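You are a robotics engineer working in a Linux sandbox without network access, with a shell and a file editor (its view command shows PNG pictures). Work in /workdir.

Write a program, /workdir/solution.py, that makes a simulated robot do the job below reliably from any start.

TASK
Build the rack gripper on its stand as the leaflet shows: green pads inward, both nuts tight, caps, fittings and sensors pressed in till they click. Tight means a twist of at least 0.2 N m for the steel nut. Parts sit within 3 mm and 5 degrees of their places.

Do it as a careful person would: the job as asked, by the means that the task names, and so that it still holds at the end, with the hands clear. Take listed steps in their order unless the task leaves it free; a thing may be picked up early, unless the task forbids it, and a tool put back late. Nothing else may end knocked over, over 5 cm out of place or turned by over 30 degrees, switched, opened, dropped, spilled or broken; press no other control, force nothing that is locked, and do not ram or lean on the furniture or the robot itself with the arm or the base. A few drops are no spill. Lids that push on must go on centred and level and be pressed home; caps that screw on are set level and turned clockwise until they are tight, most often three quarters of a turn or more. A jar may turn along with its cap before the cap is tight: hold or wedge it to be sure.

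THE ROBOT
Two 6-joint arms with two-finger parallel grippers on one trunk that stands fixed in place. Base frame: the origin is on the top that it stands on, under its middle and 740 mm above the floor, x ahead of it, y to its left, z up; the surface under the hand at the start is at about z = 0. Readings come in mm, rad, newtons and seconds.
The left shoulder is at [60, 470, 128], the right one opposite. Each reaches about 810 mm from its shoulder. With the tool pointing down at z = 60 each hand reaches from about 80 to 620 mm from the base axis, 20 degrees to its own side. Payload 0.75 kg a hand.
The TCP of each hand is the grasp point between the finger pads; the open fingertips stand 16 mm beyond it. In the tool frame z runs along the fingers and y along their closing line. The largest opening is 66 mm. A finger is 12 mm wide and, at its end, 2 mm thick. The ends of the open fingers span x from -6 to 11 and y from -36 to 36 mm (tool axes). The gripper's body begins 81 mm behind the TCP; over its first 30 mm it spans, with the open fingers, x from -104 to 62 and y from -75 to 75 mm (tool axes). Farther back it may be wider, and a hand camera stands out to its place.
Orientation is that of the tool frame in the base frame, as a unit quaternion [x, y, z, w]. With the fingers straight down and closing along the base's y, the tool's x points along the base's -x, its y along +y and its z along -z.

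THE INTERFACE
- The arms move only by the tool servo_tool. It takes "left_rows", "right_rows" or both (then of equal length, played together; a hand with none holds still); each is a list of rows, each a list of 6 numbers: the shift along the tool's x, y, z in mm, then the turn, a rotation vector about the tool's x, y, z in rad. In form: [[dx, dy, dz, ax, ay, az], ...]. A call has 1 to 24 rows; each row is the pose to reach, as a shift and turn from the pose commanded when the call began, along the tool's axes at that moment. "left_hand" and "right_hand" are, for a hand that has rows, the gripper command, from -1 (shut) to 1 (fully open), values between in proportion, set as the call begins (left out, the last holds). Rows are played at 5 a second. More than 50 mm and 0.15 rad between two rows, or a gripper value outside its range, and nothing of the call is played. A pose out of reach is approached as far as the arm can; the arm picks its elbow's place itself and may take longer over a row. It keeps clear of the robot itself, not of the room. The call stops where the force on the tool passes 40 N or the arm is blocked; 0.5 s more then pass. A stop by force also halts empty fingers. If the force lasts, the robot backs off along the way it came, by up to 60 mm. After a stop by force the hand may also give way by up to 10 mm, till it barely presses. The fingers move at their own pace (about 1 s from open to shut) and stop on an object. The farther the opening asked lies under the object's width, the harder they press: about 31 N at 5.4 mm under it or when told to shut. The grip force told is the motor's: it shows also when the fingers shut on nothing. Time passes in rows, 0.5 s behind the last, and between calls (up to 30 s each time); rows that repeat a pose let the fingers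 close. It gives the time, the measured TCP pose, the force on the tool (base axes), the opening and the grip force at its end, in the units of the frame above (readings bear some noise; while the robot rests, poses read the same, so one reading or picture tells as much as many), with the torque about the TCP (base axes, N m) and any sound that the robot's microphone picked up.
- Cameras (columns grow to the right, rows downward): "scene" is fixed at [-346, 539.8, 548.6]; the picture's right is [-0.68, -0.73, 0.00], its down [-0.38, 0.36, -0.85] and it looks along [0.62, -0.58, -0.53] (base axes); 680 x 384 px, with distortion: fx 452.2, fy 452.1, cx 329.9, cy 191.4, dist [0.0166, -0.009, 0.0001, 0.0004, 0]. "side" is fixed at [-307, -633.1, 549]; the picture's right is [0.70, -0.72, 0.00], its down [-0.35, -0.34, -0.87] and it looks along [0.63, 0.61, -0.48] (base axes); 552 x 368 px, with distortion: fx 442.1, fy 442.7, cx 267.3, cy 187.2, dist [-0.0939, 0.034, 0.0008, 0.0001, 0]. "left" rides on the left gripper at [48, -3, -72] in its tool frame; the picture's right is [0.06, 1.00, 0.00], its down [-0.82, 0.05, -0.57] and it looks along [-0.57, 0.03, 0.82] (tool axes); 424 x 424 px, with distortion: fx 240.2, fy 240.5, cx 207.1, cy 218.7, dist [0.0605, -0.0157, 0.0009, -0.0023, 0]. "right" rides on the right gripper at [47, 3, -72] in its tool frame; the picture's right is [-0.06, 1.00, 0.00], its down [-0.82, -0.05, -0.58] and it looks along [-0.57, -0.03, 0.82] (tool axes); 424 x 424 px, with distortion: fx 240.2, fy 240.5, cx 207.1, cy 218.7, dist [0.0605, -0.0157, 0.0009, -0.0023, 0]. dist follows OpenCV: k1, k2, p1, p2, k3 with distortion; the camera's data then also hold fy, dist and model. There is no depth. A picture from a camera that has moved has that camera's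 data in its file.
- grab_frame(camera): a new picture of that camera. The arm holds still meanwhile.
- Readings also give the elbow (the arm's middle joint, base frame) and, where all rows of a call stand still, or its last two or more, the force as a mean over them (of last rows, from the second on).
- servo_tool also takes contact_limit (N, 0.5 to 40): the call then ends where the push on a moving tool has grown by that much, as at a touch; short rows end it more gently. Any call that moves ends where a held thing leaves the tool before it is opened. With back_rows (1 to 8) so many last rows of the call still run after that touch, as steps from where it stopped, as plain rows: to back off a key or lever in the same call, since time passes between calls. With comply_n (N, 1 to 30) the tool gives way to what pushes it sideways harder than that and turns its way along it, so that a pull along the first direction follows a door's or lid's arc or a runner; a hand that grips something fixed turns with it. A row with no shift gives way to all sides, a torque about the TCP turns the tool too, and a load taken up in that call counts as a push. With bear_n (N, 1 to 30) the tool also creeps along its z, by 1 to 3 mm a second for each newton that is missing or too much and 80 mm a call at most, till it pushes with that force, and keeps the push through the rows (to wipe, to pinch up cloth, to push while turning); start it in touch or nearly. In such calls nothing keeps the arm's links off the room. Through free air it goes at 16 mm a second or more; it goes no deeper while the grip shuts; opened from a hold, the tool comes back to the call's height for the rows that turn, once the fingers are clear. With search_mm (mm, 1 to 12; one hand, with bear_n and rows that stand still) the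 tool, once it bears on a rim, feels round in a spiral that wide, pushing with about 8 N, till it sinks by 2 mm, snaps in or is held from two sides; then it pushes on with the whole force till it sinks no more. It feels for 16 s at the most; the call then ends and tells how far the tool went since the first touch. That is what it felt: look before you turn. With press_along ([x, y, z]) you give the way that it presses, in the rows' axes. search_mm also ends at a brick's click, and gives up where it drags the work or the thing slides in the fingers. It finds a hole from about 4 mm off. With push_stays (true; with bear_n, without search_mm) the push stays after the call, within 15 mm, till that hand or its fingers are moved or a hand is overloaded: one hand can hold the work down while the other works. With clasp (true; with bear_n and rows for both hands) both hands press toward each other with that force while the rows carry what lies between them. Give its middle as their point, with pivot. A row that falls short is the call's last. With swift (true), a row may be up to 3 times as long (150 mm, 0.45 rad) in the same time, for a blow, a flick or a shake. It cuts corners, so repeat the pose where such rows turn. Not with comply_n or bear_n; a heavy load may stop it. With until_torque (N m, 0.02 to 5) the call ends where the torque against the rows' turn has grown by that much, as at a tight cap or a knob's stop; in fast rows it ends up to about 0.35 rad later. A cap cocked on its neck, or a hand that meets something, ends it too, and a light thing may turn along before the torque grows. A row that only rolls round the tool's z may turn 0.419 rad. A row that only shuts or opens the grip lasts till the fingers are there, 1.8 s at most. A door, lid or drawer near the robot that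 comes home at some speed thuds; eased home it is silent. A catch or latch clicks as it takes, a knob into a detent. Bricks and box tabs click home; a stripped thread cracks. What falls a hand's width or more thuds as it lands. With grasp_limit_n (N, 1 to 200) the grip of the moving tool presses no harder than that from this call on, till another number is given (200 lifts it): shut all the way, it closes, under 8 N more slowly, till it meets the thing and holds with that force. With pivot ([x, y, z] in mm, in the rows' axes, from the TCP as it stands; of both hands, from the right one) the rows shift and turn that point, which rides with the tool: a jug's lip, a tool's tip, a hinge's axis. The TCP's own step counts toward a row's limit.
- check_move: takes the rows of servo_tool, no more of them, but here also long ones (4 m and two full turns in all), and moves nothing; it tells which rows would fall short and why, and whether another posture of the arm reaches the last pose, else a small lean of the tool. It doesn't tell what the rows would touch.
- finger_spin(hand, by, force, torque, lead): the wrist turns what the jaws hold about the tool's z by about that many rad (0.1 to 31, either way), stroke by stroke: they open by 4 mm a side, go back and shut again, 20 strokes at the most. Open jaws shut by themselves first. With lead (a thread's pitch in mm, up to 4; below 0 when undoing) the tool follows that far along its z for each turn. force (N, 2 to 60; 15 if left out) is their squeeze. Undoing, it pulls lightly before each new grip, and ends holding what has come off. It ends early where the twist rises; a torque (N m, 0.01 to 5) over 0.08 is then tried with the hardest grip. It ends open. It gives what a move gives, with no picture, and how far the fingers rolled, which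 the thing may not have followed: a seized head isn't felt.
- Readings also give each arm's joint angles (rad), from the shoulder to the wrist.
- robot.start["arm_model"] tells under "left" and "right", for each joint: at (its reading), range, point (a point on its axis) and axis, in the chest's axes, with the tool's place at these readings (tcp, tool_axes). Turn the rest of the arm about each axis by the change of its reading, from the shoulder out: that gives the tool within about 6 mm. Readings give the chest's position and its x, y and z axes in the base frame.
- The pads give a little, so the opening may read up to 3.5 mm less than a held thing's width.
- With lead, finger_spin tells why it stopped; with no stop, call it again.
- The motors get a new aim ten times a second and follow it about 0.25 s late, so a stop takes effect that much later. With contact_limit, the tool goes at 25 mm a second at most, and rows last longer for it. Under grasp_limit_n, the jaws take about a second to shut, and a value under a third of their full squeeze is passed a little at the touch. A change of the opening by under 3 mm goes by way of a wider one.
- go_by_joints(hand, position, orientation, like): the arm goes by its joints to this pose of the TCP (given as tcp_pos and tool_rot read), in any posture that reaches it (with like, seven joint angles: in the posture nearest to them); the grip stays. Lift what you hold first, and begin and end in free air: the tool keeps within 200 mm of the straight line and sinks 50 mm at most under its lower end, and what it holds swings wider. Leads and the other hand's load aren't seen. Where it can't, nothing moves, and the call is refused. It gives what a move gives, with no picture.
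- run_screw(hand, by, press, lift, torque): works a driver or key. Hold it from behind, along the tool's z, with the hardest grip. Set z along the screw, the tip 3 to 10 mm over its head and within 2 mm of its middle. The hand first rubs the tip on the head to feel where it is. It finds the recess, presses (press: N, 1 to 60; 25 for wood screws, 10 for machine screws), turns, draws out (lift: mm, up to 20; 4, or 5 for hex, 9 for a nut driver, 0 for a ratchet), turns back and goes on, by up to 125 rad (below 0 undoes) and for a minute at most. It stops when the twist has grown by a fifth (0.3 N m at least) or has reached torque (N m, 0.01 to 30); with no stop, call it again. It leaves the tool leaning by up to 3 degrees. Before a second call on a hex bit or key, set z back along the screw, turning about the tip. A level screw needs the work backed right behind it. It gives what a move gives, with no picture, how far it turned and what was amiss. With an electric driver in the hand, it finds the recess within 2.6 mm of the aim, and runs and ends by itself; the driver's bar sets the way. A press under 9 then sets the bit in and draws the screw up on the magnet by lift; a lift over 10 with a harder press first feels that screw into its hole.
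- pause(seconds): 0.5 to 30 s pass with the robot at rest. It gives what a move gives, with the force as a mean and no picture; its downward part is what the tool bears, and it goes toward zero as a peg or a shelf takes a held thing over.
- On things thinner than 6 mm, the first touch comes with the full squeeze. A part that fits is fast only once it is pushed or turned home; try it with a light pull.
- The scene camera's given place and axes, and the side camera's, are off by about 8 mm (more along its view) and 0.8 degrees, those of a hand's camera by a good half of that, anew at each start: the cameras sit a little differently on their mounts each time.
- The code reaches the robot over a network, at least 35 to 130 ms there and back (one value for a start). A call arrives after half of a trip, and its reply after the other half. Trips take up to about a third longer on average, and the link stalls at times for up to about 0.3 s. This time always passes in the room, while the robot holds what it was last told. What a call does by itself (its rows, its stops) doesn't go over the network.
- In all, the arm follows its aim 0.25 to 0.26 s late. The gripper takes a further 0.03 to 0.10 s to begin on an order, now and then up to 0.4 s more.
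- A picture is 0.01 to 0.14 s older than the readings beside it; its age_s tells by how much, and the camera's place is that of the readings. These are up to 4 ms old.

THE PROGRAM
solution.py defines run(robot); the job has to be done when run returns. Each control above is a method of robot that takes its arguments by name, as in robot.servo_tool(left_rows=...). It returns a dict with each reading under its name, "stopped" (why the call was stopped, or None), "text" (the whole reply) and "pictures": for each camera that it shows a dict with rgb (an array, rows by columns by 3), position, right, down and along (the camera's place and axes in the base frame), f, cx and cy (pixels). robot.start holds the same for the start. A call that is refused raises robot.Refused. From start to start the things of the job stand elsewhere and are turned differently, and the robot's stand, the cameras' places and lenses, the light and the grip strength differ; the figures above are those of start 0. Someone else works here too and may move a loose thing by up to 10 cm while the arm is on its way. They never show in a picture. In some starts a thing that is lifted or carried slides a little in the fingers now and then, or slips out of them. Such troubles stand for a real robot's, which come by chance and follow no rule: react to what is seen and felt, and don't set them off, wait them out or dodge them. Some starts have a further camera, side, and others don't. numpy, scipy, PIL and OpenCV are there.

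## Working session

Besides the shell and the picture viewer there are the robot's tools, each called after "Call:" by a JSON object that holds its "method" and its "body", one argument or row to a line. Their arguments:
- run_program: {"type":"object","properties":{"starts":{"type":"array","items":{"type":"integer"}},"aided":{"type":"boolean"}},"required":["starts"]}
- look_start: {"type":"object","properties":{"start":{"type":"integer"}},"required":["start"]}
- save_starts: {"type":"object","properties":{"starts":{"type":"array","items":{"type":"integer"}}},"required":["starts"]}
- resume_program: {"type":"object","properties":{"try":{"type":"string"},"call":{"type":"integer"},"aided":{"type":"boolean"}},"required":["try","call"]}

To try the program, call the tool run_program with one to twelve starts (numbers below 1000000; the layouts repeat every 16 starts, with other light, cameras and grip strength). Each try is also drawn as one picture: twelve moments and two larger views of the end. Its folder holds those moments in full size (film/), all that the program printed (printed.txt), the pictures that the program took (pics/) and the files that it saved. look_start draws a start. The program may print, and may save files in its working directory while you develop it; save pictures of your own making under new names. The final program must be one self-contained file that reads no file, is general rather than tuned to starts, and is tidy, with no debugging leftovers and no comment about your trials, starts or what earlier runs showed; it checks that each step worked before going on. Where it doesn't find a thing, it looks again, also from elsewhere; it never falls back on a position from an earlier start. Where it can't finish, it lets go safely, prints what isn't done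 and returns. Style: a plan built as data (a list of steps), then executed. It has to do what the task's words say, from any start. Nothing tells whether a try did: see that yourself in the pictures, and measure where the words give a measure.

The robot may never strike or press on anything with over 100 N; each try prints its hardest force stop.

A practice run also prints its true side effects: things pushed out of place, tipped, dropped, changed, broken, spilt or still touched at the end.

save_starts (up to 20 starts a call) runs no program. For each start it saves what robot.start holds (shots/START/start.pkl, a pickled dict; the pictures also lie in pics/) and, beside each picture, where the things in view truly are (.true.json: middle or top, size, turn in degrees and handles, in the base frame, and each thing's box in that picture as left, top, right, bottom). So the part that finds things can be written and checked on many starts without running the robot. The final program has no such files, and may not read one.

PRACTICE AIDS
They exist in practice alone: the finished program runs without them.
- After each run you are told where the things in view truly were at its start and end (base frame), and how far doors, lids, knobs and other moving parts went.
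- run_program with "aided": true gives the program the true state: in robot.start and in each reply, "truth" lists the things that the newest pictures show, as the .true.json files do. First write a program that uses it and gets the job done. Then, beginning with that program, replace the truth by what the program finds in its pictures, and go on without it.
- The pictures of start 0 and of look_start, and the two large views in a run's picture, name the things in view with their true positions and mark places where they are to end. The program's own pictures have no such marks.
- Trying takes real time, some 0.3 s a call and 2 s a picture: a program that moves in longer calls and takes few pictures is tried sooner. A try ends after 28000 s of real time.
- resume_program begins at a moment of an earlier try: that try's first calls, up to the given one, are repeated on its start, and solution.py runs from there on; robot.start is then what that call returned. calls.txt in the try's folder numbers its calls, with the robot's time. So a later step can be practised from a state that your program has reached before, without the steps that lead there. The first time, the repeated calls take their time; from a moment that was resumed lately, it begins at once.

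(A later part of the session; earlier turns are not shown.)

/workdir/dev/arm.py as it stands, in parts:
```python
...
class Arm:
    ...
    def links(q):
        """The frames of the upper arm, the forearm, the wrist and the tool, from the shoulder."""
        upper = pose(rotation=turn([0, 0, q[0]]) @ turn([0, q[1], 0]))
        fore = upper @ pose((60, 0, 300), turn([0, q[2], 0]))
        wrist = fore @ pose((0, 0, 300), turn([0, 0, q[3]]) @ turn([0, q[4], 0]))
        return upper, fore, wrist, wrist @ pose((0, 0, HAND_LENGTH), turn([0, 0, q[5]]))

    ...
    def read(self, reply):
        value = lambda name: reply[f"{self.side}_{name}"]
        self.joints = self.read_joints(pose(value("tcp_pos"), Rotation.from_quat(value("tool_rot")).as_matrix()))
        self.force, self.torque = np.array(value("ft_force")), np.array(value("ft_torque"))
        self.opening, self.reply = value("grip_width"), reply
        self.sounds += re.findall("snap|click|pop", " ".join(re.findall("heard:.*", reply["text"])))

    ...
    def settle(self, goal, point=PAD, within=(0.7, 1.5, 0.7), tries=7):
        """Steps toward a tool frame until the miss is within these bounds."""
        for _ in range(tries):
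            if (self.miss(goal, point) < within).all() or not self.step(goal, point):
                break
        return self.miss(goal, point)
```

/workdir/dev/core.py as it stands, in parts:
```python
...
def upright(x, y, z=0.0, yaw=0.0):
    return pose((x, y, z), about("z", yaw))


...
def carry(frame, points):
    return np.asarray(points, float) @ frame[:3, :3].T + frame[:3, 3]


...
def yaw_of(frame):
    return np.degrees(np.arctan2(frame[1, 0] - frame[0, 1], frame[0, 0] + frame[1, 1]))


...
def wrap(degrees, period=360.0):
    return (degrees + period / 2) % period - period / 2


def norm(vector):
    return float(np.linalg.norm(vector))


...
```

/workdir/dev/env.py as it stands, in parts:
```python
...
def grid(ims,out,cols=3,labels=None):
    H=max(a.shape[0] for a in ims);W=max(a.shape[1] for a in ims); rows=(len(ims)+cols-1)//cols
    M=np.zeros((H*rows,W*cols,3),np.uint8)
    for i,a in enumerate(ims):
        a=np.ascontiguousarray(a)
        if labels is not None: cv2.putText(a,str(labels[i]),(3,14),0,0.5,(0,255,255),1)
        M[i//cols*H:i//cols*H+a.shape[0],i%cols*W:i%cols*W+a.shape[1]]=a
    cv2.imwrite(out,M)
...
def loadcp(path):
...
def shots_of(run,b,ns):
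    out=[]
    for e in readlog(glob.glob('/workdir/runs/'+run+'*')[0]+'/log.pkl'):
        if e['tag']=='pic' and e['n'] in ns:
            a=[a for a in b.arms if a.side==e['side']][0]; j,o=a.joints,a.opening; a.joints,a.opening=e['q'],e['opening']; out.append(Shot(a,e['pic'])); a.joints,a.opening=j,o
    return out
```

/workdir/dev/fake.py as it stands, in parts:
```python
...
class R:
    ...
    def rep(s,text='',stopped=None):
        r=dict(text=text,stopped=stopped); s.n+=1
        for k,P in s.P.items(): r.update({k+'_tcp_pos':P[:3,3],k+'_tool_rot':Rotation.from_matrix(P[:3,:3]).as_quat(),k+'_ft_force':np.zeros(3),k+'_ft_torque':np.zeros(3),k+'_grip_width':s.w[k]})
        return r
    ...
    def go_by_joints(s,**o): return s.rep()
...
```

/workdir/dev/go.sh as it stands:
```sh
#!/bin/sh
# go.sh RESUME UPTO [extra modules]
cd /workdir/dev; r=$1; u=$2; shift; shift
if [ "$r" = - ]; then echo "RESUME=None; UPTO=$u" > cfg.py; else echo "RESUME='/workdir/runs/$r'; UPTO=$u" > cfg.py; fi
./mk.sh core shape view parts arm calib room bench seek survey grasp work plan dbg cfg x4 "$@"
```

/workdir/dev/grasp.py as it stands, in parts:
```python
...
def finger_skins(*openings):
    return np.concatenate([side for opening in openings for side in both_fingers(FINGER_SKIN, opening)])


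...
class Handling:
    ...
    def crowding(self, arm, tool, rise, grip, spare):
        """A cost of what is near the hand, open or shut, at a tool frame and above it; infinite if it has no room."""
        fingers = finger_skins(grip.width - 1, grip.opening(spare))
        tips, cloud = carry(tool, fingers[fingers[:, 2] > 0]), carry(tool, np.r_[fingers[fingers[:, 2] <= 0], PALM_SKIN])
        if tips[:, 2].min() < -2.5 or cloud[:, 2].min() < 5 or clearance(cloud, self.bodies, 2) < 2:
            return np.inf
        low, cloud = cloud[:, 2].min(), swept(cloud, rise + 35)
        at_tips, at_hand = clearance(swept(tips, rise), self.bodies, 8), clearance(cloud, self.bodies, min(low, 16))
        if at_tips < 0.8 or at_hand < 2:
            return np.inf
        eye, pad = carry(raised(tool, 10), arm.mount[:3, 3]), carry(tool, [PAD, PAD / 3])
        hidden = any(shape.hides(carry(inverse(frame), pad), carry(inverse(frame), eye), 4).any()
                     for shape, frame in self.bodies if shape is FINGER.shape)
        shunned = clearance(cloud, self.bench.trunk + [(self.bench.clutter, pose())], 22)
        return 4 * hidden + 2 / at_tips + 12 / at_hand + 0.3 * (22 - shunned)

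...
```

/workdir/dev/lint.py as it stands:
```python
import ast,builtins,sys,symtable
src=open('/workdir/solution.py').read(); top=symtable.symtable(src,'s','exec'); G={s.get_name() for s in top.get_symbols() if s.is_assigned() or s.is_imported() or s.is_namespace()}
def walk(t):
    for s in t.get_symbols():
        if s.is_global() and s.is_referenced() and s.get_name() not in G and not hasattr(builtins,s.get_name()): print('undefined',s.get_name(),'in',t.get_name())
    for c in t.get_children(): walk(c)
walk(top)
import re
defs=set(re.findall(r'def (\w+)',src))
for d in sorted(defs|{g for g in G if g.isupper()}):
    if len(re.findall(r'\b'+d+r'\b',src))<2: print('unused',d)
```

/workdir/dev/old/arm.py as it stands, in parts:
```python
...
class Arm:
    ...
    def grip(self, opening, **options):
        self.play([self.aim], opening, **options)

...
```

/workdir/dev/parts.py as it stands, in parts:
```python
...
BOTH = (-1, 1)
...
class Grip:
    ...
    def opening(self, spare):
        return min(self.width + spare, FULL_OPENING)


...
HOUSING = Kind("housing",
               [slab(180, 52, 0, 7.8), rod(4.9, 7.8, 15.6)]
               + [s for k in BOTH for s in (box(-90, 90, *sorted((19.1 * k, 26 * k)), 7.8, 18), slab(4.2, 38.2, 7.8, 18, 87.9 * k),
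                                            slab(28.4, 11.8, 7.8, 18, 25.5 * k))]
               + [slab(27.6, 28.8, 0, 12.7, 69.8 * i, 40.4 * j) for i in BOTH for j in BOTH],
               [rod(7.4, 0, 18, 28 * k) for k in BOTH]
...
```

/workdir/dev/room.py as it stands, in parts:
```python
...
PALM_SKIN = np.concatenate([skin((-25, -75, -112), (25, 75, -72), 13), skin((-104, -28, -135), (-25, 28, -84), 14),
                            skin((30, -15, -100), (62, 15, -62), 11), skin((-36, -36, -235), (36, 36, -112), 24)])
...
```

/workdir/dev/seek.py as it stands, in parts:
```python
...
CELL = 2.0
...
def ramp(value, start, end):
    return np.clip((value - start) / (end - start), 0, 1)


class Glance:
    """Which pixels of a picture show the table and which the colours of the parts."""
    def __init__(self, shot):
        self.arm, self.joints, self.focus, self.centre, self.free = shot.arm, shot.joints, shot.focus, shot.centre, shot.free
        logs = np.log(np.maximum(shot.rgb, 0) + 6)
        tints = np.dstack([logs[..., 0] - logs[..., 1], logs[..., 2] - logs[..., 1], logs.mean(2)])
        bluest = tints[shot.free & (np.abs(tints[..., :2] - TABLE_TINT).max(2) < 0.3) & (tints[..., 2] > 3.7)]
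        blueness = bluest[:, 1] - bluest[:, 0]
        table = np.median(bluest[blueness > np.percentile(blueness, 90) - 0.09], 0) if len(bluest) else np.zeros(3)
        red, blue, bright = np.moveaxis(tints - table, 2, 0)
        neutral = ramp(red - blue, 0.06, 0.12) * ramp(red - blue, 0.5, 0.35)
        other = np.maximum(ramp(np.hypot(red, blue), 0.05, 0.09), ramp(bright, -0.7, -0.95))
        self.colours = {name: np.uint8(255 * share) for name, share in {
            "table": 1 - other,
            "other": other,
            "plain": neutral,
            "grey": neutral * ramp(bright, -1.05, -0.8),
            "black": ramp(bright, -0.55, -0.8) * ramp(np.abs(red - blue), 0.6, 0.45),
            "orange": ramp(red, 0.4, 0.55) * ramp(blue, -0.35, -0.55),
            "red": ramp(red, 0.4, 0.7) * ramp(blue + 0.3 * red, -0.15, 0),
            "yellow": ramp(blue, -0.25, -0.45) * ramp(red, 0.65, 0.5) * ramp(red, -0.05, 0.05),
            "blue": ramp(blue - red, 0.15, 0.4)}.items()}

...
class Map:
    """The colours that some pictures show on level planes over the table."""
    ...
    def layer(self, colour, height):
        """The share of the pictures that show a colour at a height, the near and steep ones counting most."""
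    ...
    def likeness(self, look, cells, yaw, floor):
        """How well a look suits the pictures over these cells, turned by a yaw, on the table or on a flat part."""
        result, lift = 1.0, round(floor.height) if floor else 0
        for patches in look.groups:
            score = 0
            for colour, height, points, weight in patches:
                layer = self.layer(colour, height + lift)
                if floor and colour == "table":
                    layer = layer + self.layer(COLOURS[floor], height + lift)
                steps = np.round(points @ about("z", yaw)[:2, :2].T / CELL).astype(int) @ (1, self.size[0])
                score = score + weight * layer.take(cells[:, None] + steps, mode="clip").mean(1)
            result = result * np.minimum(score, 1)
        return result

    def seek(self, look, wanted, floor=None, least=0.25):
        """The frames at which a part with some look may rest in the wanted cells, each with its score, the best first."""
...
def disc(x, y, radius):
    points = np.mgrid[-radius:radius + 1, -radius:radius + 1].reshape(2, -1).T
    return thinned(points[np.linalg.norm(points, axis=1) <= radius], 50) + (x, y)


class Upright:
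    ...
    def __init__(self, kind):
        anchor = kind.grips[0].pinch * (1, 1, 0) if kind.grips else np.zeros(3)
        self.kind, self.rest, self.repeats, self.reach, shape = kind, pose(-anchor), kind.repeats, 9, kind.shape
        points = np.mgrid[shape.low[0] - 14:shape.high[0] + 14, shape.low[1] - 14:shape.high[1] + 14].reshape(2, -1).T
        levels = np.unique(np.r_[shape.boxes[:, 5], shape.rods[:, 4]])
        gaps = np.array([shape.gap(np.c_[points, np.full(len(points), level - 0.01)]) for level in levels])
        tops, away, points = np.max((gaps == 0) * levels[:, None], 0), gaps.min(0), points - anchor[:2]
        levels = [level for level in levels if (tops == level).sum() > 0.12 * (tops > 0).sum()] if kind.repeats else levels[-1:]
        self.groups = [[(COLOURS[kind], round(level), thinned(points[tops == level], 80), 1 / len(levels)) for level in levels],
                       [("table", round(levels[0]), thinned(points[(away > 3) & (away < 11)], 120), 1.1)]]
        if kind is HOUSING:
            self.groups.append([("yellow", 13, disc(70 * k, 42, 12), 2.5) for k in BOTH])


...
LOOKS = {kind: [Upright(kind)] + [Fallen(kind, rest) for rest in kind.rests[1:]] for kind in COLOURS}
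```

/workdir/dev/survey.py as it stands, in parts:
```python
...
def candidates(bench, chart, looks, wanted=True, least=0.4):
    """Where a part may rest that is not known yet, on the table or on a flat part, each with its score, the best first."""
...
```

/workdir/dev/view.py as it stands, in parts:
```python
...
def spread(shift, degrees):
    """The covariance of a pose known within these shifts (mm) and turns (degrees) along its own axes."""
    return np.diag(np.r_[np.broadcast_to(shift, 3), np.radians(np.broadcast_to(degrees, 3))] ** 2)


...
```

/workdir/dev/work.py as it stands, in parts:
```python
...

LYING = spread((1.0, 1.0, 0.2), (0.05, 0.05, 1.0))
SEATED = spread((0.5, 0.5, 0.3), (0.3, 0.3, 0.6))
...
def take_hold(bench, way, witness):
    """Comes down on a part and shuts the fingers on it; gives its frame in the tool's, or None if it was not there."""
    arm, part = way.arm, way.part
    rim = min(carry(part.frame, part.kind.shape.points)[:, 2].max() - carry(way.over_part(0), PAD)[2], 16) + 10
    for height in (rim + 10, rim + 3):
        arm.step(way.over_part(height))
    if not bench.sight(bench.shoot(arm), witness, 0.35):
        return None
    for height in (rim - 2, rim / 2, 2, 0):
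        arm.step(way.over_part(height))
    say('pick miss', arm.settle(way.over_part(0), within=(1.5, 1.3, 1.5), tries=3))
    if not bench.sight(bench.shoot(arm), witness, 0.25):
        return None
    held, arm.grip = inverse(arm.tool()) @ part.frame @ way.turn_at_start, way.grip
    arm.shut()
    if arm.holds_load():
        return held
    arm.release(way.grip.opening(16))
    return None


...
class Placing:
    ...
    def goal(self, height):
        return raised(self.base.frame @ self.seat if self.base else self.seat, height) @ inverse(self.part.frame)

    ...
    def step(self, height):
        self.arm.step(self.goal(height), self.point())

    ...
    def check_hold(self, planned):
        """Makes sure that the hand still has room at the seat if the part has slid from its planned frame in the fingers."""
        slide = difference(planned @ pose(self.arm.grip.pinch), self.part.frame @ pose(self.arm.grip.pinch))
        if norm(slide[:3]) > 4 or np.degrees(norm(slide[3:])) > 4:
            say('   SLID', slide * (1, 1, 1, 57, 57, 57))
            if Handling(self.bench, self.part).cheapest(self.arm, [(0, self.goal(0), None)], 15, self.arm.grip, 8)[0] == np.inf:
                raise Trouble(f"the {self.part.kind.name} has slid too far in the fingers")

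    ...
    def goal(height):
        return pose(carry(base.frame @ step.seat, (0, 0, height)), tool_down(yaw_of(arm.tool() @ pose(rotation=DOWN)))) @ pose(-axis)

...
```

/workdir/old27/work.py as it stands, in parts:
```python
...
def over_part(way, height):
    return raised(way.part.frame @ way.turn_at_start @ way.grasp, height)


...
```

```bash
cd /workdir/dev; cat dbg.py x4.py env.py fake.py brief.sh sh.sh; cat /tmp/h.py
```

```text
import pickle, time
np.set_printoptions(precision=2, suppress=True, linewidth=170)
def note(tag, arm=None, **kw):
    e = dict(tag=tag, **kw)
    if arm is not None: e.update(side=arm.side, q=arm.joints.copy(), aim=arm.aim.copy(), F=arm.force, M=arm.torque, opening=arm.opening, time=arm.reply['time'], text=tail(arm.reply), truth=arm.reply.get('truth'), tool=arm.tool(), n=getattr(arm.robot, 'n', 0))
    with open('log.pkl', 'ab') as f: pickle.dump(e, f)
def say(*a):
    with open('say.txt', 'a') as f: print(*a, file=f)
class Counted:
    def __init__(s, robot): s.r = robot; s.n = 0; s.start = robot.start; s.Refused = robot.Refused; s.last = robot.start; s.truth = None
    def __getattr__(s, name):
        f = getattr(s.r, name)
        def call(**kw):
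            s.n += 1; rep = f(**kw)
            if 'time' in rep: s.last = rep
            if 'heard' in rep['text']: say('      HEARD', s.n, name, re.findall('heard.*', rep['text']))
            if 'truth' in rep: s.truth = rep['truth']
            return rep
        return call
NAMES = {'wrist plate': 'PLATE', 'gripper housing': 'HOUSING', 'brass pinion': 'PINION', 'gripper cover': 'COVER', 'toothed jaw': 'JAW', 'gripper finger': 'FINGER', 'steel nut': 'NUT', 'finger cap': 'CAP', 'air fitting': 'FITTING', 'jaw sensor': 'SENSOR'}
def consts(): return {k: v for k, v in globals().items() if k.isupper() and isinstance(v, (Kind, Shape))}
def dump(obj, f):
    table = {id(v): k for k, v in consts().items()}
    class P(pickle.Pickler):
        def persistent_id(s, o):
            if isinstance(o, Counted): return ('robot',)
            if isinstance(o, type) and o.__name__ in globals() and globals()[o.__name__] is o: return ('name', o.__name__)
            if isinstance(o, Step): return ('step', PLAN.index(o))
            if id(o) in table: return ('name', table[id(o)])
    P(f).dump(obj)
def load(f, robot=None):
    class U(pickle.Unpickler):
        def persistent_load(s, p): return robot if p[0] == 'robot' else PLAN[p[1]] if p[0] == 'step' else globals()[p[1]]
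    return U(f).load()
def checkpoint(bench, name):
    with open(f'cp_{bench.robot.n}.pkl', 'wb') as f: dump((bench.robot.n, bench), f)
    say('== checkpoint', name, 'call', bench.robot.n, 'time', bench.robot.last['time'])
def restore(robot, path):
    n, bench = load(open(path, 'rb'), robot); robot.n = n
    return bench
def tail(reply): return ' | '.join(l for l in reply['text'].split('\n') if not l.startswith(('left_', 'right_', 'chest', 'time', 'truth', 'left joints', 'right joints')))[:500]
_play = Arm.play
def play(self, rows, opening=None, **o):
    q0, a0 = self.joints.copy(), self.aim.copy(); ok = _play(self, rows, opening, **o)
    o = {k: v for k, v in o.items() if 'rows' not in k}
    note('play', self, q0=q0, aim0=a0, rows=np.array(rows), options=o, ok=ok)
    say(f' {self.robot.n} {self.side[0]} rows {len(rows)}', '' if opening is None else f'open {opening:.0f}', {k: v for k, v in o.items() if k != 'press_along'} or '', 'pad', np.round(carry(self.tool(), PAD), 1), 'lag', np.round((self.joints - self.aim) * 1e3).astype(int), 'F', self.force, f'w {self.opening}', tail(self.reply))
    return ok
Arm.play = play
_picture = Arm.picture
def picture(self):
    pic = _picture(self); self.robot.pic = pic; note('pic', self, pic=pic, mount=self.mount, truth2=getattr(self.robot, 'truth', None)); return pic
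Arm.picture = picture
_find = Bench.find
def find(self, shot, thing, slack=0.0):
    seen = self.tracker.expect(shot, thing)[0]; m = _find(self, shot, thing, slack); d = difference(seen, m.frame)
    scr = self.screens(shot, thing)
    note('match', n=self.robot.n, kind=thing.kind.name, frame=m.frame, seen=seen, score=m.score, count=m.count, held=thing.carrier is not None, pixels=shot.edges(thing.kind.shape, m.frame, scr)[1].astype(np.float32), screens=[([k for k, v in consts().items() if getattr(v, 'shape', v) is s][0], f, g) for s, f, g in scr], free=np.packbits(shot.free))
    if m.count: say(f'   {self.robot.n} see {thing.kind.name}{" held" if thing.carrier else ""}{" wide" * (np.ndim(slack) > 0)} {m.score:.2f} n{m.count}', np.round(d[:3], 1), np.round(np.degrees(d[3:]), 1))
    return m
Bench.find = find
def truth(b, step, everywhere=False):
    if 'truth' not in b.robot.start or step.kind is None: return
    b.robot.grab_frame(camera='scene'); T = b.robot.truth; origin = b.built['stand'].frame @ upright(0, 0, 0, 180)
    for t in T:
        if t['name'] in ('wrist plate', 'gripper housing') and t['centre'][2] > 36 and not t['tilt']: origin = upright(*t['centre'][:2], 0, -90 + wrap(t['yaw'] + 90, 180))
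    back = np.eye(4) if everywhere else inverse(origin)
    say('   TRUTH', [(np.round(carry(back, t['centre']), 1).tolist(), t['yaw'], t['tilt']) for t in T if NAMES.get(t['name']) and globals()[NAMES[t['name']]] is step.kind and (everywhere or t['centre'][2] > 36 + 8 * (step.kind is FINGER))])
import re, os, pickle, time, json, glob, sys
os.environ.setdefault('OPENBLAS_NUM_THREADS','1')
for _f in ('core','shape','view','parts','arm','calib','room','bench','seek','survey','grasp','work','plan'): exec(open(f'/workdir/dev/{_f}.py').read())
say=print
np.set_printoptions(precision=2,suppress=True,linewidth=170)
def campose(p):
    R=np.array([p['right'],p['down'],p['along']],float).T; u,s,vt=np.linalg.svd(R); return pose(p['position'],u@vt)
def roughmask(v,side,g=8):
    m=np.zeros(v.free.shape,np.uint8)
    a={'left':[[(128,165),(132,200),(30,424),(0,424),(0,200)],[(283,172),(279,206),(360,424),(424,424),(424,216)]],
       'right':[[(120,160),(125,192),(25,424),(0,424),(0,198)],[(290,152),(286,194),(375,424),(424,424),(424,200)]]}[side]
    for q in a: cv2.fillPoly(m,[np.array(q)],1)
    v.free&=cv2.dilate(m,np.ones((2*g+1,2*g+1),np.uint8))==0
def draw(v,items,sc=2,flip=True):
    a=cv2.resize(np.clip(v.rgb,0,255).astype(np.uint8)[:,:,::-1],None,fx=sc,fy=sc,interpolation=cv2.INTER_CUBIC)
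    for k,it in enumerate(items):
        _,uv,n=v.edges(*it)
        for u in uv: cv2.circle(a,tuple(np.round((u+0.5)*sc-0.5).astype(int)),1 if sc>=2 else 0,[(0,255,0),(255,0,255),(0,255,255),(0,0,255),(255,255,0)][k%5],-1)
    return np.ascontiguousarray(a[::-1,::-1]) if flip else a
def grid(ims,out,cols=3,labels=None):
    H=max(a.shape[0] for a in ims);W=max(a.shape[1] for a in ims); rows=(len(ims)+cols-1)//cols
    M=np.zeros((H*rows,W*cols,3),np.uint8)
    for i,a in enumerate(ims):
        a=np.ascontiguousarray(a)
        if labels is not None: cv2.putText(a,str(labels[i]),(3,14),0,0.5,(0,255,255),1)
        M[i//cols*H:i//cols*H+a.shape[0],i%cols*W:i%cols*W+a.shape[1]]=a
    cv2.imwrite(out,M)
def readlog(path):
    out=[]
    with open(path,'rb') as f:
        while True:
            try: out.append(pickle.load(f))
            except EOFError: return out
def loadcp(path):
    class U(pickle.Unpickler):
        def persistent_load(s, p): return None if p[0] == 'robot' else PLAN[p[1]] if p[0] == 'step' else globals()[p[1]]
        def find_class(s, m, n): return globals()[n] if n in globals() and m.startswith('<') else super().find_class(m, n)
    b=U(open('/workdir/runs/'+path,'rb')).load()[1]
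    if not hasattr(b,'trunk'):
        b.trunk=b.fixtures[:4]; b.lost=[]; b.done=[]
        for a in b.arms: a.grip=None
    return b

def shots_of(run,b,ns):
    out=[]
    for e in readlog(glob.glob('/workdir/runs/'+run+'*')[0]+'/log.pkl'):
        if e['tag']=='pic' and e['n'] in ns:
            a=[a for a in b.arms if a.side==e['side']][0]; j,o=a.joints,a.opening; a.joints,a.opening=e['q'],e['opening']; out.append(Shot(a,e['pic'])); a.joints,a.opening=j,o
    return out
# dry run of the whole plan against an ideal robot and ideal vision: catches plain coding errors
exec(open('/workdir/dev/off.py').read())
import traceback
quiet='-v' not in sys.argv
def say(*a):
    if not quiet or str(a[0]).startswith(('#','way','TROUBLE','again','   SLID')): print(*a)
truth=checkpoint=lambda *a: None
b=loadcp(sys.argv[1]); b.done=PLAN[:2]
class R:
    Refused=KeyError; n=0
    def __init__(s): s.P={a.side:a.read_pose(a.joints) for a in b.arms}; s.w={a.side:66 for a in b.arms}; s.start={}
    def rep(s,text='',stopped=None):
        r=dict(text=text,stopped=stopped); s.n+=1
        for k,P in s.P.items(): r.update({k+'_tcp_pos':P[:3,3],k+'_tool_rot':Rotation.from_matrix(P[:3,:3]).as_quat(),k+'_ft_force':np.zeros(3),k+'_ft_torque':np.zeros(3),k+'_grip_width':s.w[k]})
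        return r
    def servo_tool(s,**o):
        a=[a for a in b.arms if a.side+'_rows' in o][0]; rows=np.array(o[a.side+'_rows']); assert 1<=len(rows)<=24
        F=[pose()]+[nudge(pose(),r) for r in rows]; d=np.array([difference(x,y) for x,y in zip(F,F[1:])])
        assert np.linalg.norm(d[:,:3],axis=1).max()<50 and (np.linalg.norm(d[:,3:],axis=1).max()<0.15 or np.abs(d[:,3:5]).max()<1e-3), d
        q=a.read_joints(nudge(a.read_pose(a.aim),rows[-1])); q=q+np.array([0,5e-5*(norm(a.links(q)[2][:2,3])-250),1.5e-3,0,2.5e-3,0])
        s.P[a.side]=a.read_pose(np.clip(a.joints,q-0.9*FRICTION_LAG,q+0.9*FRICTION_LAG))
        if a.side+'_hand' in o:
            w=33*(o[a.side+'_hand']+1); s.w[a.side]=w if w>1 else (a.grip.width-1.5 if a.grip else 0)
        return s.rep('heard: snap' if o.get('bear_n',0)==s.click else '', 'torque' if 'until_torque' in o else None)
    click=20
    def pause(s,**o): return s.rep()
    def check_move(s,**o): return s.rep()
    def go_by_joints(s,**o): return s.rep()
r=R(); b.robot=r
for a in b.arms: a.robot=r
class FakeShot:
    def __init__(s,arm): s.arm,s.joints,s.opening=arm,arm.joints.copy(),arm.opening
    camera=Shot.camera
Bench.shoot=lambda s,arm: FakeShot(arm)
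def find(s,shot,thing,slack=0.0):
    seen=s.tracker.expect(shot,thing)[0]; s.screens(shot,thing)
    if thing.kind is NUT and thing in s.built.values(): seen=seen@pose((0,0,-1.0))
    return Match(seen,np.eye(6),0.9,100)
Bench.find=find
Counted=lambda x:x; restore=lambda *a:b; RESUME=True; UPTO=99
t=time.time(); run(r); print(r.n,'calls',time.time()-t)
#!/bin/sh
# brief.sh run [from-pattern]
f=$(ls -d /workdir/runs/$1* | head -1)/say.txt
sed -n "/${2:-.}/,\$p" $f | grep -E "^#####|^TROUBLE|^   TRUTH|^way|^again|^identified|^   set down|== checkpoint trouble|^   SLID|^   swivel|^   BARRED" | python3 -c "
import sys,re
out=''
for l in sys.stdin:
    l=re.sub(r'(\d+\.\d)\d+',r'\1',l.strip()); l=re.sub(r'\.0\b','',l); l=re.sub(r' +',' ',l).replace('== checkpoint trouble','cp').replace(', ',',')
    out+=('\n'+l[6:]) if l.startswith('#####') else ' | '+l
print(out)" | cut -c1-${3:-900}
#!/bin/sh
# sh.sh run [from-pattern] : compact log without plain moves
f=$(ls -d /workdir/runs/$1* | head -1)/say.txt
sed -n "/${2:-.}/,\$p" $f | sed "s/stops so far: [0-9]*, the hardest at [0-9]* N//" | grep -v "rows [0-9]*   pad .* w [0-9.]* $" | sed 's/ lag \[[^]]*\]//; s/the commanded pose is now the measured one//; s/the [a-z]* tool went since the first touch/went/; s/stopped in row [0-9]* ([a-z]* hand)//' | cut -c1-${3:-210}
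exec(open('/workdir/dev/env.py').read())
import copy
b=loadcp('029_start138/cp_227.pkl'); G=[Glance(s) for s in shots_of('029_start138',b,(232,237,242,247))]; m=Map(G)
look=LOOKS[HOUSING][0]
def groups(m,look,frame):
    col,row=np.round((frame[:2,3]-m.corner)/CELL).astype(int); out=[]
    for g in look.groups+[[('blue',13,disc(70*k,-42,12),1) for k in BOTH],[('blue',13,disc(70*k,42,12),1) for k in BOTH],[('yellow',13,disc(70*k,42,12),1) for k in BOTH],[('yellow',13,disc(70*k,-42,12),1) for k in BOTH]]:
        l=copy.copy(look); l.groups=[g]; out.append(m.likeness(l,np.array([row*m.size[0]+col]),yaw_of(frame),None)[0])
    return np.array(out)
f=m.seek(look,True,least=0.02)[:1]; print([(s,fr[:3,3],yaw_of(fr)) for s,fr in f]); print(groups(m,look,f[0][1]))
for run in sorted(glob.glob('/workdir/runs/029*')):
    b=loadcp(sorted(glob.glob(run+'/cp_*.pkl'),key=lambda p:int(p.split('_')[-1][:-4]))[1][14:]); m=Map(b.glances)
    print(run[-3:],groups(m,look,[p for p in b.loose if p.kind is HOUSING][0].frame))
```

```bash
cd /workdir; dev/brief.sh 029_start138 . 1500; cat dev/sv.py; cat > /tmp/h2.py <<'E'
exec(open('/workdir/dev/env.py').read())
import copy
b=loadcp('029_start138/cp_227.pkl'); S=shots_of('029_start138',b,(232,237,242,247)); G=[Glance(s) for s in S]; m=Map(G)
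ims=[np.clip(s.rgb,0,255).astype(np.uint8)[:,:,::-1] for s in S]
def top(c,h): return np.uint8(255*m.layer(c,h))[200:460,:230][::-1]
ims+=[cv2.resize(cv2.cvtColor(top(c,h),cv2.COLOR_GRAY2BGR),(375,424)) for c,h in (('grey',13),('table',13),('yellow',13),('blue',13))]
grid(ims,'/workdir/v/o.png',4)
E
python3 /tmp/h2.py
```

```text
find stand
survey
mount: wrist plate | way True left 2.8 lean 0 yaw -90 [230. 242. 0.] [265.1 39.9 33.9] [] | TRUTH [([0,0,39],90,0)]
mount: housing | way True left 2.1 lean 0 yaw -89.9 [ 30. 158. 0.] [264.9 39.6 43.9] [] | TROUBLE the housing is not where it was | TRUTH [([-19,128,9],151,0)] | cp call 227 time 296.1
mount: housing
mount: housing | again housing 0.3 [ 534. -162. 0.] 0 -162 | TROUBLE no housing was found | TRUTH [([-19,128,9],151,0)] | cp call 416 time 535.3
mount: housing
mount: housing | again housing 0.3 [ 534. -162. 0.] 0 -162 | TROUBLE no housing was found | TRUTH [([-19,128,9],151,0)] | cp call 585 time 757.9
mount: housing
mount: housing | again housing 0.3 [ 534. -162. 0.] 0 -162 | TROUBLE no housing was found | TRUTH [([-19,128,9],151,0)] | cp call 754 time 981.2
mount: housing
mount: housing | again housing 0.3 [ 534. -162. 0.] 0 -162 | TROUBLE no housing was found | TRUTH [([-19,128,9],151,0)] | cp call 923 time 1203.1
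mount: housing
mount: housing | again housing 0.3 [ 534. -162. 0.] 0 -162 | TROUBLE no housing was found | TRUTH [([-19,128,9],151,0)] | cp call 1092 time 1425.4
# sv.py run n1 n2 ... : pictures with matches; options: -z zoom crop around the finger tips, -r raw
exec(open('/workdir/dev/env.py').read())
args=[a for a in sys.argv[1:] if not a.startswith('-')]; opts=[a for a in sys.argv[1:] if a.startswith('-')]
run=glob.glob('/workdir/runs/'+args[0]+'*')[0]; L=readlog(run+'/log.pkl'); ims=[]; labs=[]
pics=[e for e in L if e['tag']=='pic']
want=[pics[-int(a[1:])]['n'] if a[0]=='l' else int(a) for a in args[1:]]
for n in want:
    p=[e for e in pics if e['n']==n][0]; v=View(p['pic']); sc=4 if '-z' in opts else 2 if len(want)<=2 else 1.25
    a=cv2.resize(np.clip(v.rgb,0,255).astype(np.uint8)[:,:,::-1],None,fx=sc,fy=sc,interpolation=cv2.INTER_CUBIC)
    if '-g' in opts: a=(255*(a/255.)**0.6).astype(np.uint8)
    if '-r' not in opts:
        for k,m in enumerate(e for e in L if e['tag']=='match' and e['n']==n):
            for u in m['pixels']: cv2.circle(a,tuple(np.round((u+0.5)*sc-0.5).astype(int)),1 if sc>=2 else 0,[(0,255,0),(255,0,255),(0,255,255),(0,0,255),(255,255,0)][k%5],-1)
    if '-z' in opts: a=a[90*4:240*4,132*4:282*4]
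    ims.append(np.ascontiguousarray(a[::-1,::-1])); labs.append(n)
grid(ims,'/workdir/v/o.png',2 if len(ims) in (2,4) else min(3,len(ims)),labs)
```

View /workdir/v/o.png

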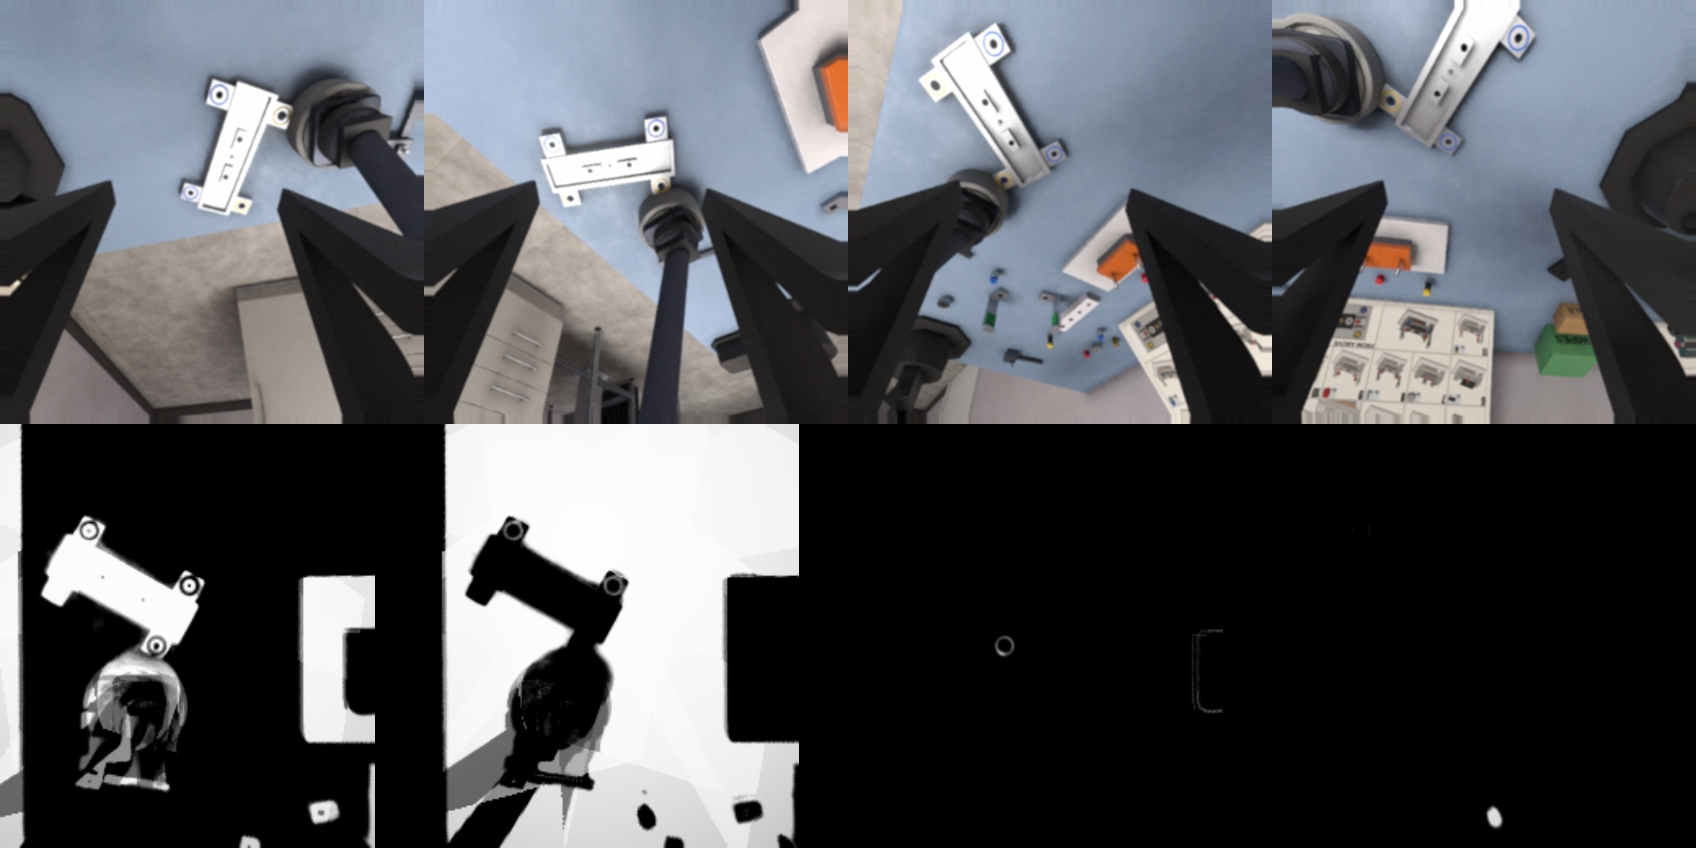

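```bash
cd /workdir/dev; python3 - <<'E'
import re
def sub(f,a,b):
    s=open(f).read(); assert a in s,(f,a); open(f,'w').write(s.replace(a,b))
sub('seek.py','''            "blue": ramp(blue - red, 0.15, 0.4)}.items()}''','''            "blue": ramp(blue - red, 0.15, 0.4),
            "warm": ramp(red - blue, -0.2, 0.7)}.items()}''')
sub('seek.py','''            self.groups.append([("yellow", 13, disc(70 * k, 42, 12), 2.5) for k in BOTH])''','''            ports = {side: np.concatenate([disc(70 * k, 42 * side, 12) for k in BOTH]) for side in BOTH}
            self.groups.append([("other", 13, ports[1], 0.6)] + [("warm", 13, ports[side], 6 * side) for side in BOTH])''')
sub('seek.py','result = result * np.minimum(score, 1)','result = result * np.clip(score, 0, 1)')
sub('grasp.py','''        fingers = finger_skins(grip.width - 1, grip.opening(spare))
        tips, cloud = carry(tool, fingers[fingers[:, 2] > 0]), carry(tool, np.r_[fingers[fingers[:, 2] <= 0], PALM_SKIN])
''','''        opened, fingers = finger_skins(grip.opening(spare)), finger_skins(grip.width - 1, grip.opening(spare))
        tips, cloud = carry(tool, opened[opened[:, 2] > 0]), carry(tool, np.r_[fingers[fingers[:, 2] <= 0], PALM_SKIN])
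''')
sub('work.py','LYING = spread((1.0, 1.0, 0.2), (0.05, 0.05, 1.0))','LYING = spread(1.0, (0.05, 0.05, 1.0))')
sub('work.py','[(0, self.goal(0), None)], 15','[(0, self.goal(3), None)], 15')
E
cat > /tmp/h.py <<'E'
exec(open('/workdir/dev/env.py').read())
import copy
b=loadcp('029_start138/cp_227.pkl'); G=[Glance(s) for s in shots_of('029_start138',b,(232,237,242,247))]; m=Map(G)
look=LOOKS[HOUSING][0]
def groups(m,look,frame):
    col,row=np.round((frame[:2,3]-m.corner)/CELL).astype(int); out=[]
    for g in look.groups+[[p[:3]+(1,)] for p in look.groups[-1]]:
        l=copy.copy(look); l.groups=[g]; out.append(m.likeness(l,np.array([row*m.size[0]+col]),yaw_of(frame),None)[0])
    return np.array(out)
f=m.seek(look,True,least=0.02)[:3]; print([(s,fr[:3,3],yaw_of(fr)) for s,fr in f]); print(groups(m,look,f[0][1]), groups(m,look,upright(-19,128,0,151)), groups(m,look,upright(-19,128,0,-29)))
for run in sorted(glob.glob('/workdir/runs/029*')):
    cp=sorted(glob.glob(run+'/cp_*.pkl'),key=lambda p:int(p.split('_')[-1][:-4])); n0,n1=[int(p.split('_')[-1][:-4]) for p in cp[:2]]
    b=loadcp(cp[1][14:]); m=Map([Glance(s) for s in shots_of(run[14:],b,range(n0,n1+1))]); fr=[p for p in b.loose if p.kind is HOUSING][0].frame
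    print(run[-3:],groups(m,look,fr),[(round(s,2),np.round(f[:2,3]-fr[:2,3]),round(wrap(yaw_of(f)-yaw_of(fr)))) for s,f in candidates(b.__class__.__new__(b.__class__) if 0 else (b.loose.clear() or b),m,[look],True,0.1)[:2]])
E
python3 /tmp/h.py; cat st1.py | head -20
```

```text
[(0.7291170954704285, array([-22., 126.,   0.]), np.float64(150.0)), (0.4111664295196533, array([282., 114.,   0.]), np.float64(-174.00000000000003)), (0.3876884877681732, array([226.,  14.,   0.]), np.float64(-84.00000000000003))]
[0.91 0.8  1.   0.99 0.35 0.53] [0.91 0.75 1.   0.99 0.32 0.55] [0.9  0.82 0.   0.81 0.54 0.34]
125 [0.79 0.92 1.   0.98 0.24 0.65] [(0.73, array([0., 0.]), 0), (0.43, array([ 136., -380.]), -48)]
126 [0.83 0.88 1.   0.9  0.32 0.58] [(0.74, array([0., 0.]), 0), (0.44, array([ 204., -428.]), -102)]
127 [0.81 0.88 1.   0.98 0.29 0.63] [(0.71, array([0., 0.]), 0), (0.46, array([ 244., -444.]), -84)]
128 [0.85 0.88 1.   0.98 0.32 0.62] [(0.74, array([0., 0.]), 0), (0.47, array([ 212., -356.]), 114)]
129 [0.83 0.86 1.   0.99 0.25 0.65] [(0.72, array([0., 0.]), 0), (0.45, array([ 228., -372.]), -24)]
131 [0.8  0.92 1.   0.98 0.26 0.63] [(0.74, array([0., 0.]), 0), (0.47, array([ 132., -416.]), 54)]
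132 [0.82 0.82 1.   0.95 0.32 0.6 ] [(0.67, array([0., 0.]), 0), (0.47, array([ 260., -432.]), 36)]
133 [0.81 0.95 1.   0.99 0.29 0.71] [(0.77, array([0., 0.]), 0), (0.41, array([  92., -396.]), -174)]
135 [0.83 0.91 1.   0.95 0.27 0.59] [(0.75, array([0., 0.]), 0), (0.47, array([ 180., -340.]), 18)]
136 [0.84 0.88 1.   0.98 0.34 0.63] [(0.74, array([0., 0.]), 0), (0.48, array([ 232., -408.]), 144)]
137 [0.84 0.88 1.   0.98 0.31 0.63] [(0.73, array([0., 0.]), 0), (0.47, array([ 232., -352.]), 156)]
138 [0.87 0.82 1.   0.91 0.34 0.55] [(0.73, array([4., 0.]), -6), (0.41, array([ 280., -224.]), -48)]
import re,glob,sys,collections,numpy as np
np.set_printoptions(precision=1,suppress=True,linewidth=200)
D=collections.defaultdict(list); M=[]
for f in sorted(sum((glob.glob(f'/workdir/runs/{r}*/say.txt') for r in sys.argv[1:]),[])):
    L=open(f).read().split('\n')
    for i,l in enumerate(L):
        if l.startswith('pick miss'):
            m=[float(x) for x in re.findall(r'[\d.]+',l[9:])]; M.append(m)
            S=[re.match(r' +(\d+) see (.*) held( wide)? ([\d.]+) n(\d+) \[(.*?)\] \[(.*?)\]',x) for x in L[i:i+12]]; S=[s for s in S if s]
            if S:
                S=[s for s in S if s[1]==S[0][1]]; n=S[0]; w=S[-1]
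                z=lambda s: float(s[6].split()[2])
                D[n[2]].append((m[1],z(n),z(w),float(w[4])-float(n[4])))
M=np.array(M); print('pick miss pct',np.percentile(M,[50,90,97,100],axis=0).T.tolist(),len(M))
for k,v in D.items():
    v=np.array(v); print(k,len(v),'narrow z',np.percentile(v[:,1],[0,10,50,90,100]),'wide z',np.percentile(v[:,2],[0,10,50,90,100]),'gain',np.percentile(v[:,3]*100,[50,90,100]), 'z where gain>.04', v[v[:,3]>.04,2])
```

```bash
cd /workdir/dev; python3 - <<'E'
def sub(f,a,b):
    s=open(f).read(); assert a in s,(f,a); open(f,'w').write(s.replace(a,b))
sub('seek.py','ports[1], 0.6)','ports[1], 0.3)')
sub('work.py','''    for height in (rim - 2, rim / 2, 2, 0):
        arm.step(way.over_part(height))
    say('pick miss', arm.settle(way.over_part(0), within=(1.5, 1.3, 1.5), tries=3))
''','''    for above in ((), (rim + 10, rim + 3)):
        for height in (*above, rim - 2, rim / 2, 2, 0):
            arm.step(way.over_part(height))
        miss = arm.settle(way.over_part(0), within=(1.5, 1.3, 1.5), tries=3)
        say('pick miss', miss)
        if (miss < 2.5).all():
            break
''')
sub('dbg.py','''def say(*a):
    with open('say.txt', 'a') as f: print(*a, file=f)''','''_print = print
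def print(text): _print(text[:90])
def say(*a):
    with open('say.txt', 'a') as f: _print(*a, file=f)''')
sub('fake.py','''q=q+np.array([0,5e-5*(norm(a.links(q)[2][:2,3])-250),1.5e-3,0,2.5e-3,0])''','''q=q+np.array([0,10.5e-3+7.3e-5*(60*np.cos(q[1])+300*np.sin(q[1])),6e-3,0,1e-3,0])''')
sub('fake.py','''    def go_by_joints(s,**o): return s.rep()''','''    def go_by_joints(s,**o): return s.rep()
for a in b.arms: a.sag=np.array([0,10.5,6,0,1,0])*1e-3''')
E
cat off.py; ./go.sh - 99; cd ..; python3 dev/lint.py; cd dev; timeout 500 python3 fake.py 027_start113/cp_109.pkl 2>&1 | cut -c1-170 | tail -70
```

```text
exec(open('/workdir/dev/env.py').read())
NAMES = {'wrist plate': 'PLATE', 'gripper housing': 'HOUSING', 'brass pinion': 'PINION', 'gripper cover': 'COVER', 'toothed jaw': 'JAW', 'gripper finger': 'FINGER', 'steel nut': 'NUT', 'finger cap': 'CAP', 'air fitting': 'FITTING', 'jaw sensor': 'SENSOR'}
def truth_of(st):
    out={}
    for f in glob.glob(f'/workdir/shots/{st%16}/pics/*.true.json'):
        t=json.load(open(f)); t=t['things'] if isinstance(t,dict) else t
        for u in t: out[(u['name'],tuple(u['centre']))]=u
    return list(out.values())
class Fake:
    def __init__(s,start): s.start=start
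2074 /workdir/solution.py
unused __getattr__
unused __str__
unused persistent_id
unused persistent_load
unused run
##### mount: wrist plate
way True left 2.261853633400362 lean 0.0 yaw -88.74096023015358 [298. 374.   0.] [318.35  47.26  33.99] []
##### mount: housing
way True left 2.323292173328115 lean 0.0 yaw 91.25903976984641 [138. 274.   0.] [318.35  47.26  43.99] []
##### mount: pinion
way True right 6.663132454508887 lean 19.999999999999993 yaw -88.73992192086322 [ 546. -236.    0.] [318.35  47.26  51.99] []
##### mount: left jaw
way True left 2.5421655275568655 lean 0.0 yaw 91.25903976984642 [179.8   45.38   0.  ] [317.83  70.76  51.99] []
##### mount: right jaw
way True right 2.490540660790912 lean 0.0 yaw 91.25903976984642 [ 236.86 -177.72    0.  ] [318.86  23.77  51.99] []
##### centre: left jaw
##### centre: right jaw
##### mount: cover
way True left 2.22891326286095 lean 0.0 yaw -88.74096023015358 [390. 230.   0.] [318.35  47.26  61.99] []
##### start on its stud: left nut
way True left 4.261283756997223 lean 0.0 yaw -88.74096023015358 [102. -38.   0.] [317.73  75.26  69.99] []
##### tighten: left nut
##### start on its stud: right nut
way True right 4.6975721322314055 lean 0.0 yaw 91.25920892973157 [ 450. -418.    0.] [318.96  19.27  69.99] []
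##### tighten: right nut
##### mount: left finger
way False right 9.095826025785428 lean 0.0 yaw -135.0 [ 450.73 -147.04    0.  ] [150.  20.   0.] []
way True left 4.095826025785428 lean 0.0 yaw 91.260264882427 [150.  20.   0.] [316.83 115.75  73.5 ] []
##### mount: right finger
way True right 4.769155375784129 lean 2.4148365394514667e-06 yaw -88.739735117573 [ 112.8  -274.68    0.  ] [319.84 -21.21  73.5 ] []
##### plug in: left cap
way True left 6.737448882290171 lean 19.999999999999993 yaw 91.26133463912427 [460.  10.   0.] [317.02 107.25  83.5 ] []
##### press home: left cap
##### plug in: right cap
way False right 10.384116801494748 lean 0.0 yaw 0.0 [ 436. -274.    0.] [110. -60.   0.] []
way True left 6.384116801494749 lean 19.999999999999993 yaw -88.74080487433457 [110. -60.   0.] [319.66 -12.72  83.5 ] []
##### press home: right cap
##### centre: left jaw
##### centre: right jaw
##### plug in: left fitting
way True left 3.0042784138687666 lean 10.000000000000012 yaw 1.2602665905471528 [432.  64.   0.] [274.81 116.33  48.  ] []
##### press home: left fitting
##### plug in: right fitting
way True right 3.204278413868775 lean 10.000000000000012 yaw 1.2602665905471528 [ 396. -272.    0.] [277.89 -23.64  48.  ] []
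##### press home: right fitting
##### plug in: left sensor
way True left 10.687843890714035 lean 29.999999999999993 yaw 1.260259651111451 [420. -84.   0.] [358.79 118.18  46.01] []
##### press home: left sensor
##### plug in: right sensor
way True right 5.378557252977677 lean 10.000000000000012 yaw 166.2604006089857 [ 316. -406.    0.] [361.87 -21.79  46.01] []
##### press home: right sensor
The gripper is built.
749 calls 98.69327807426453
```

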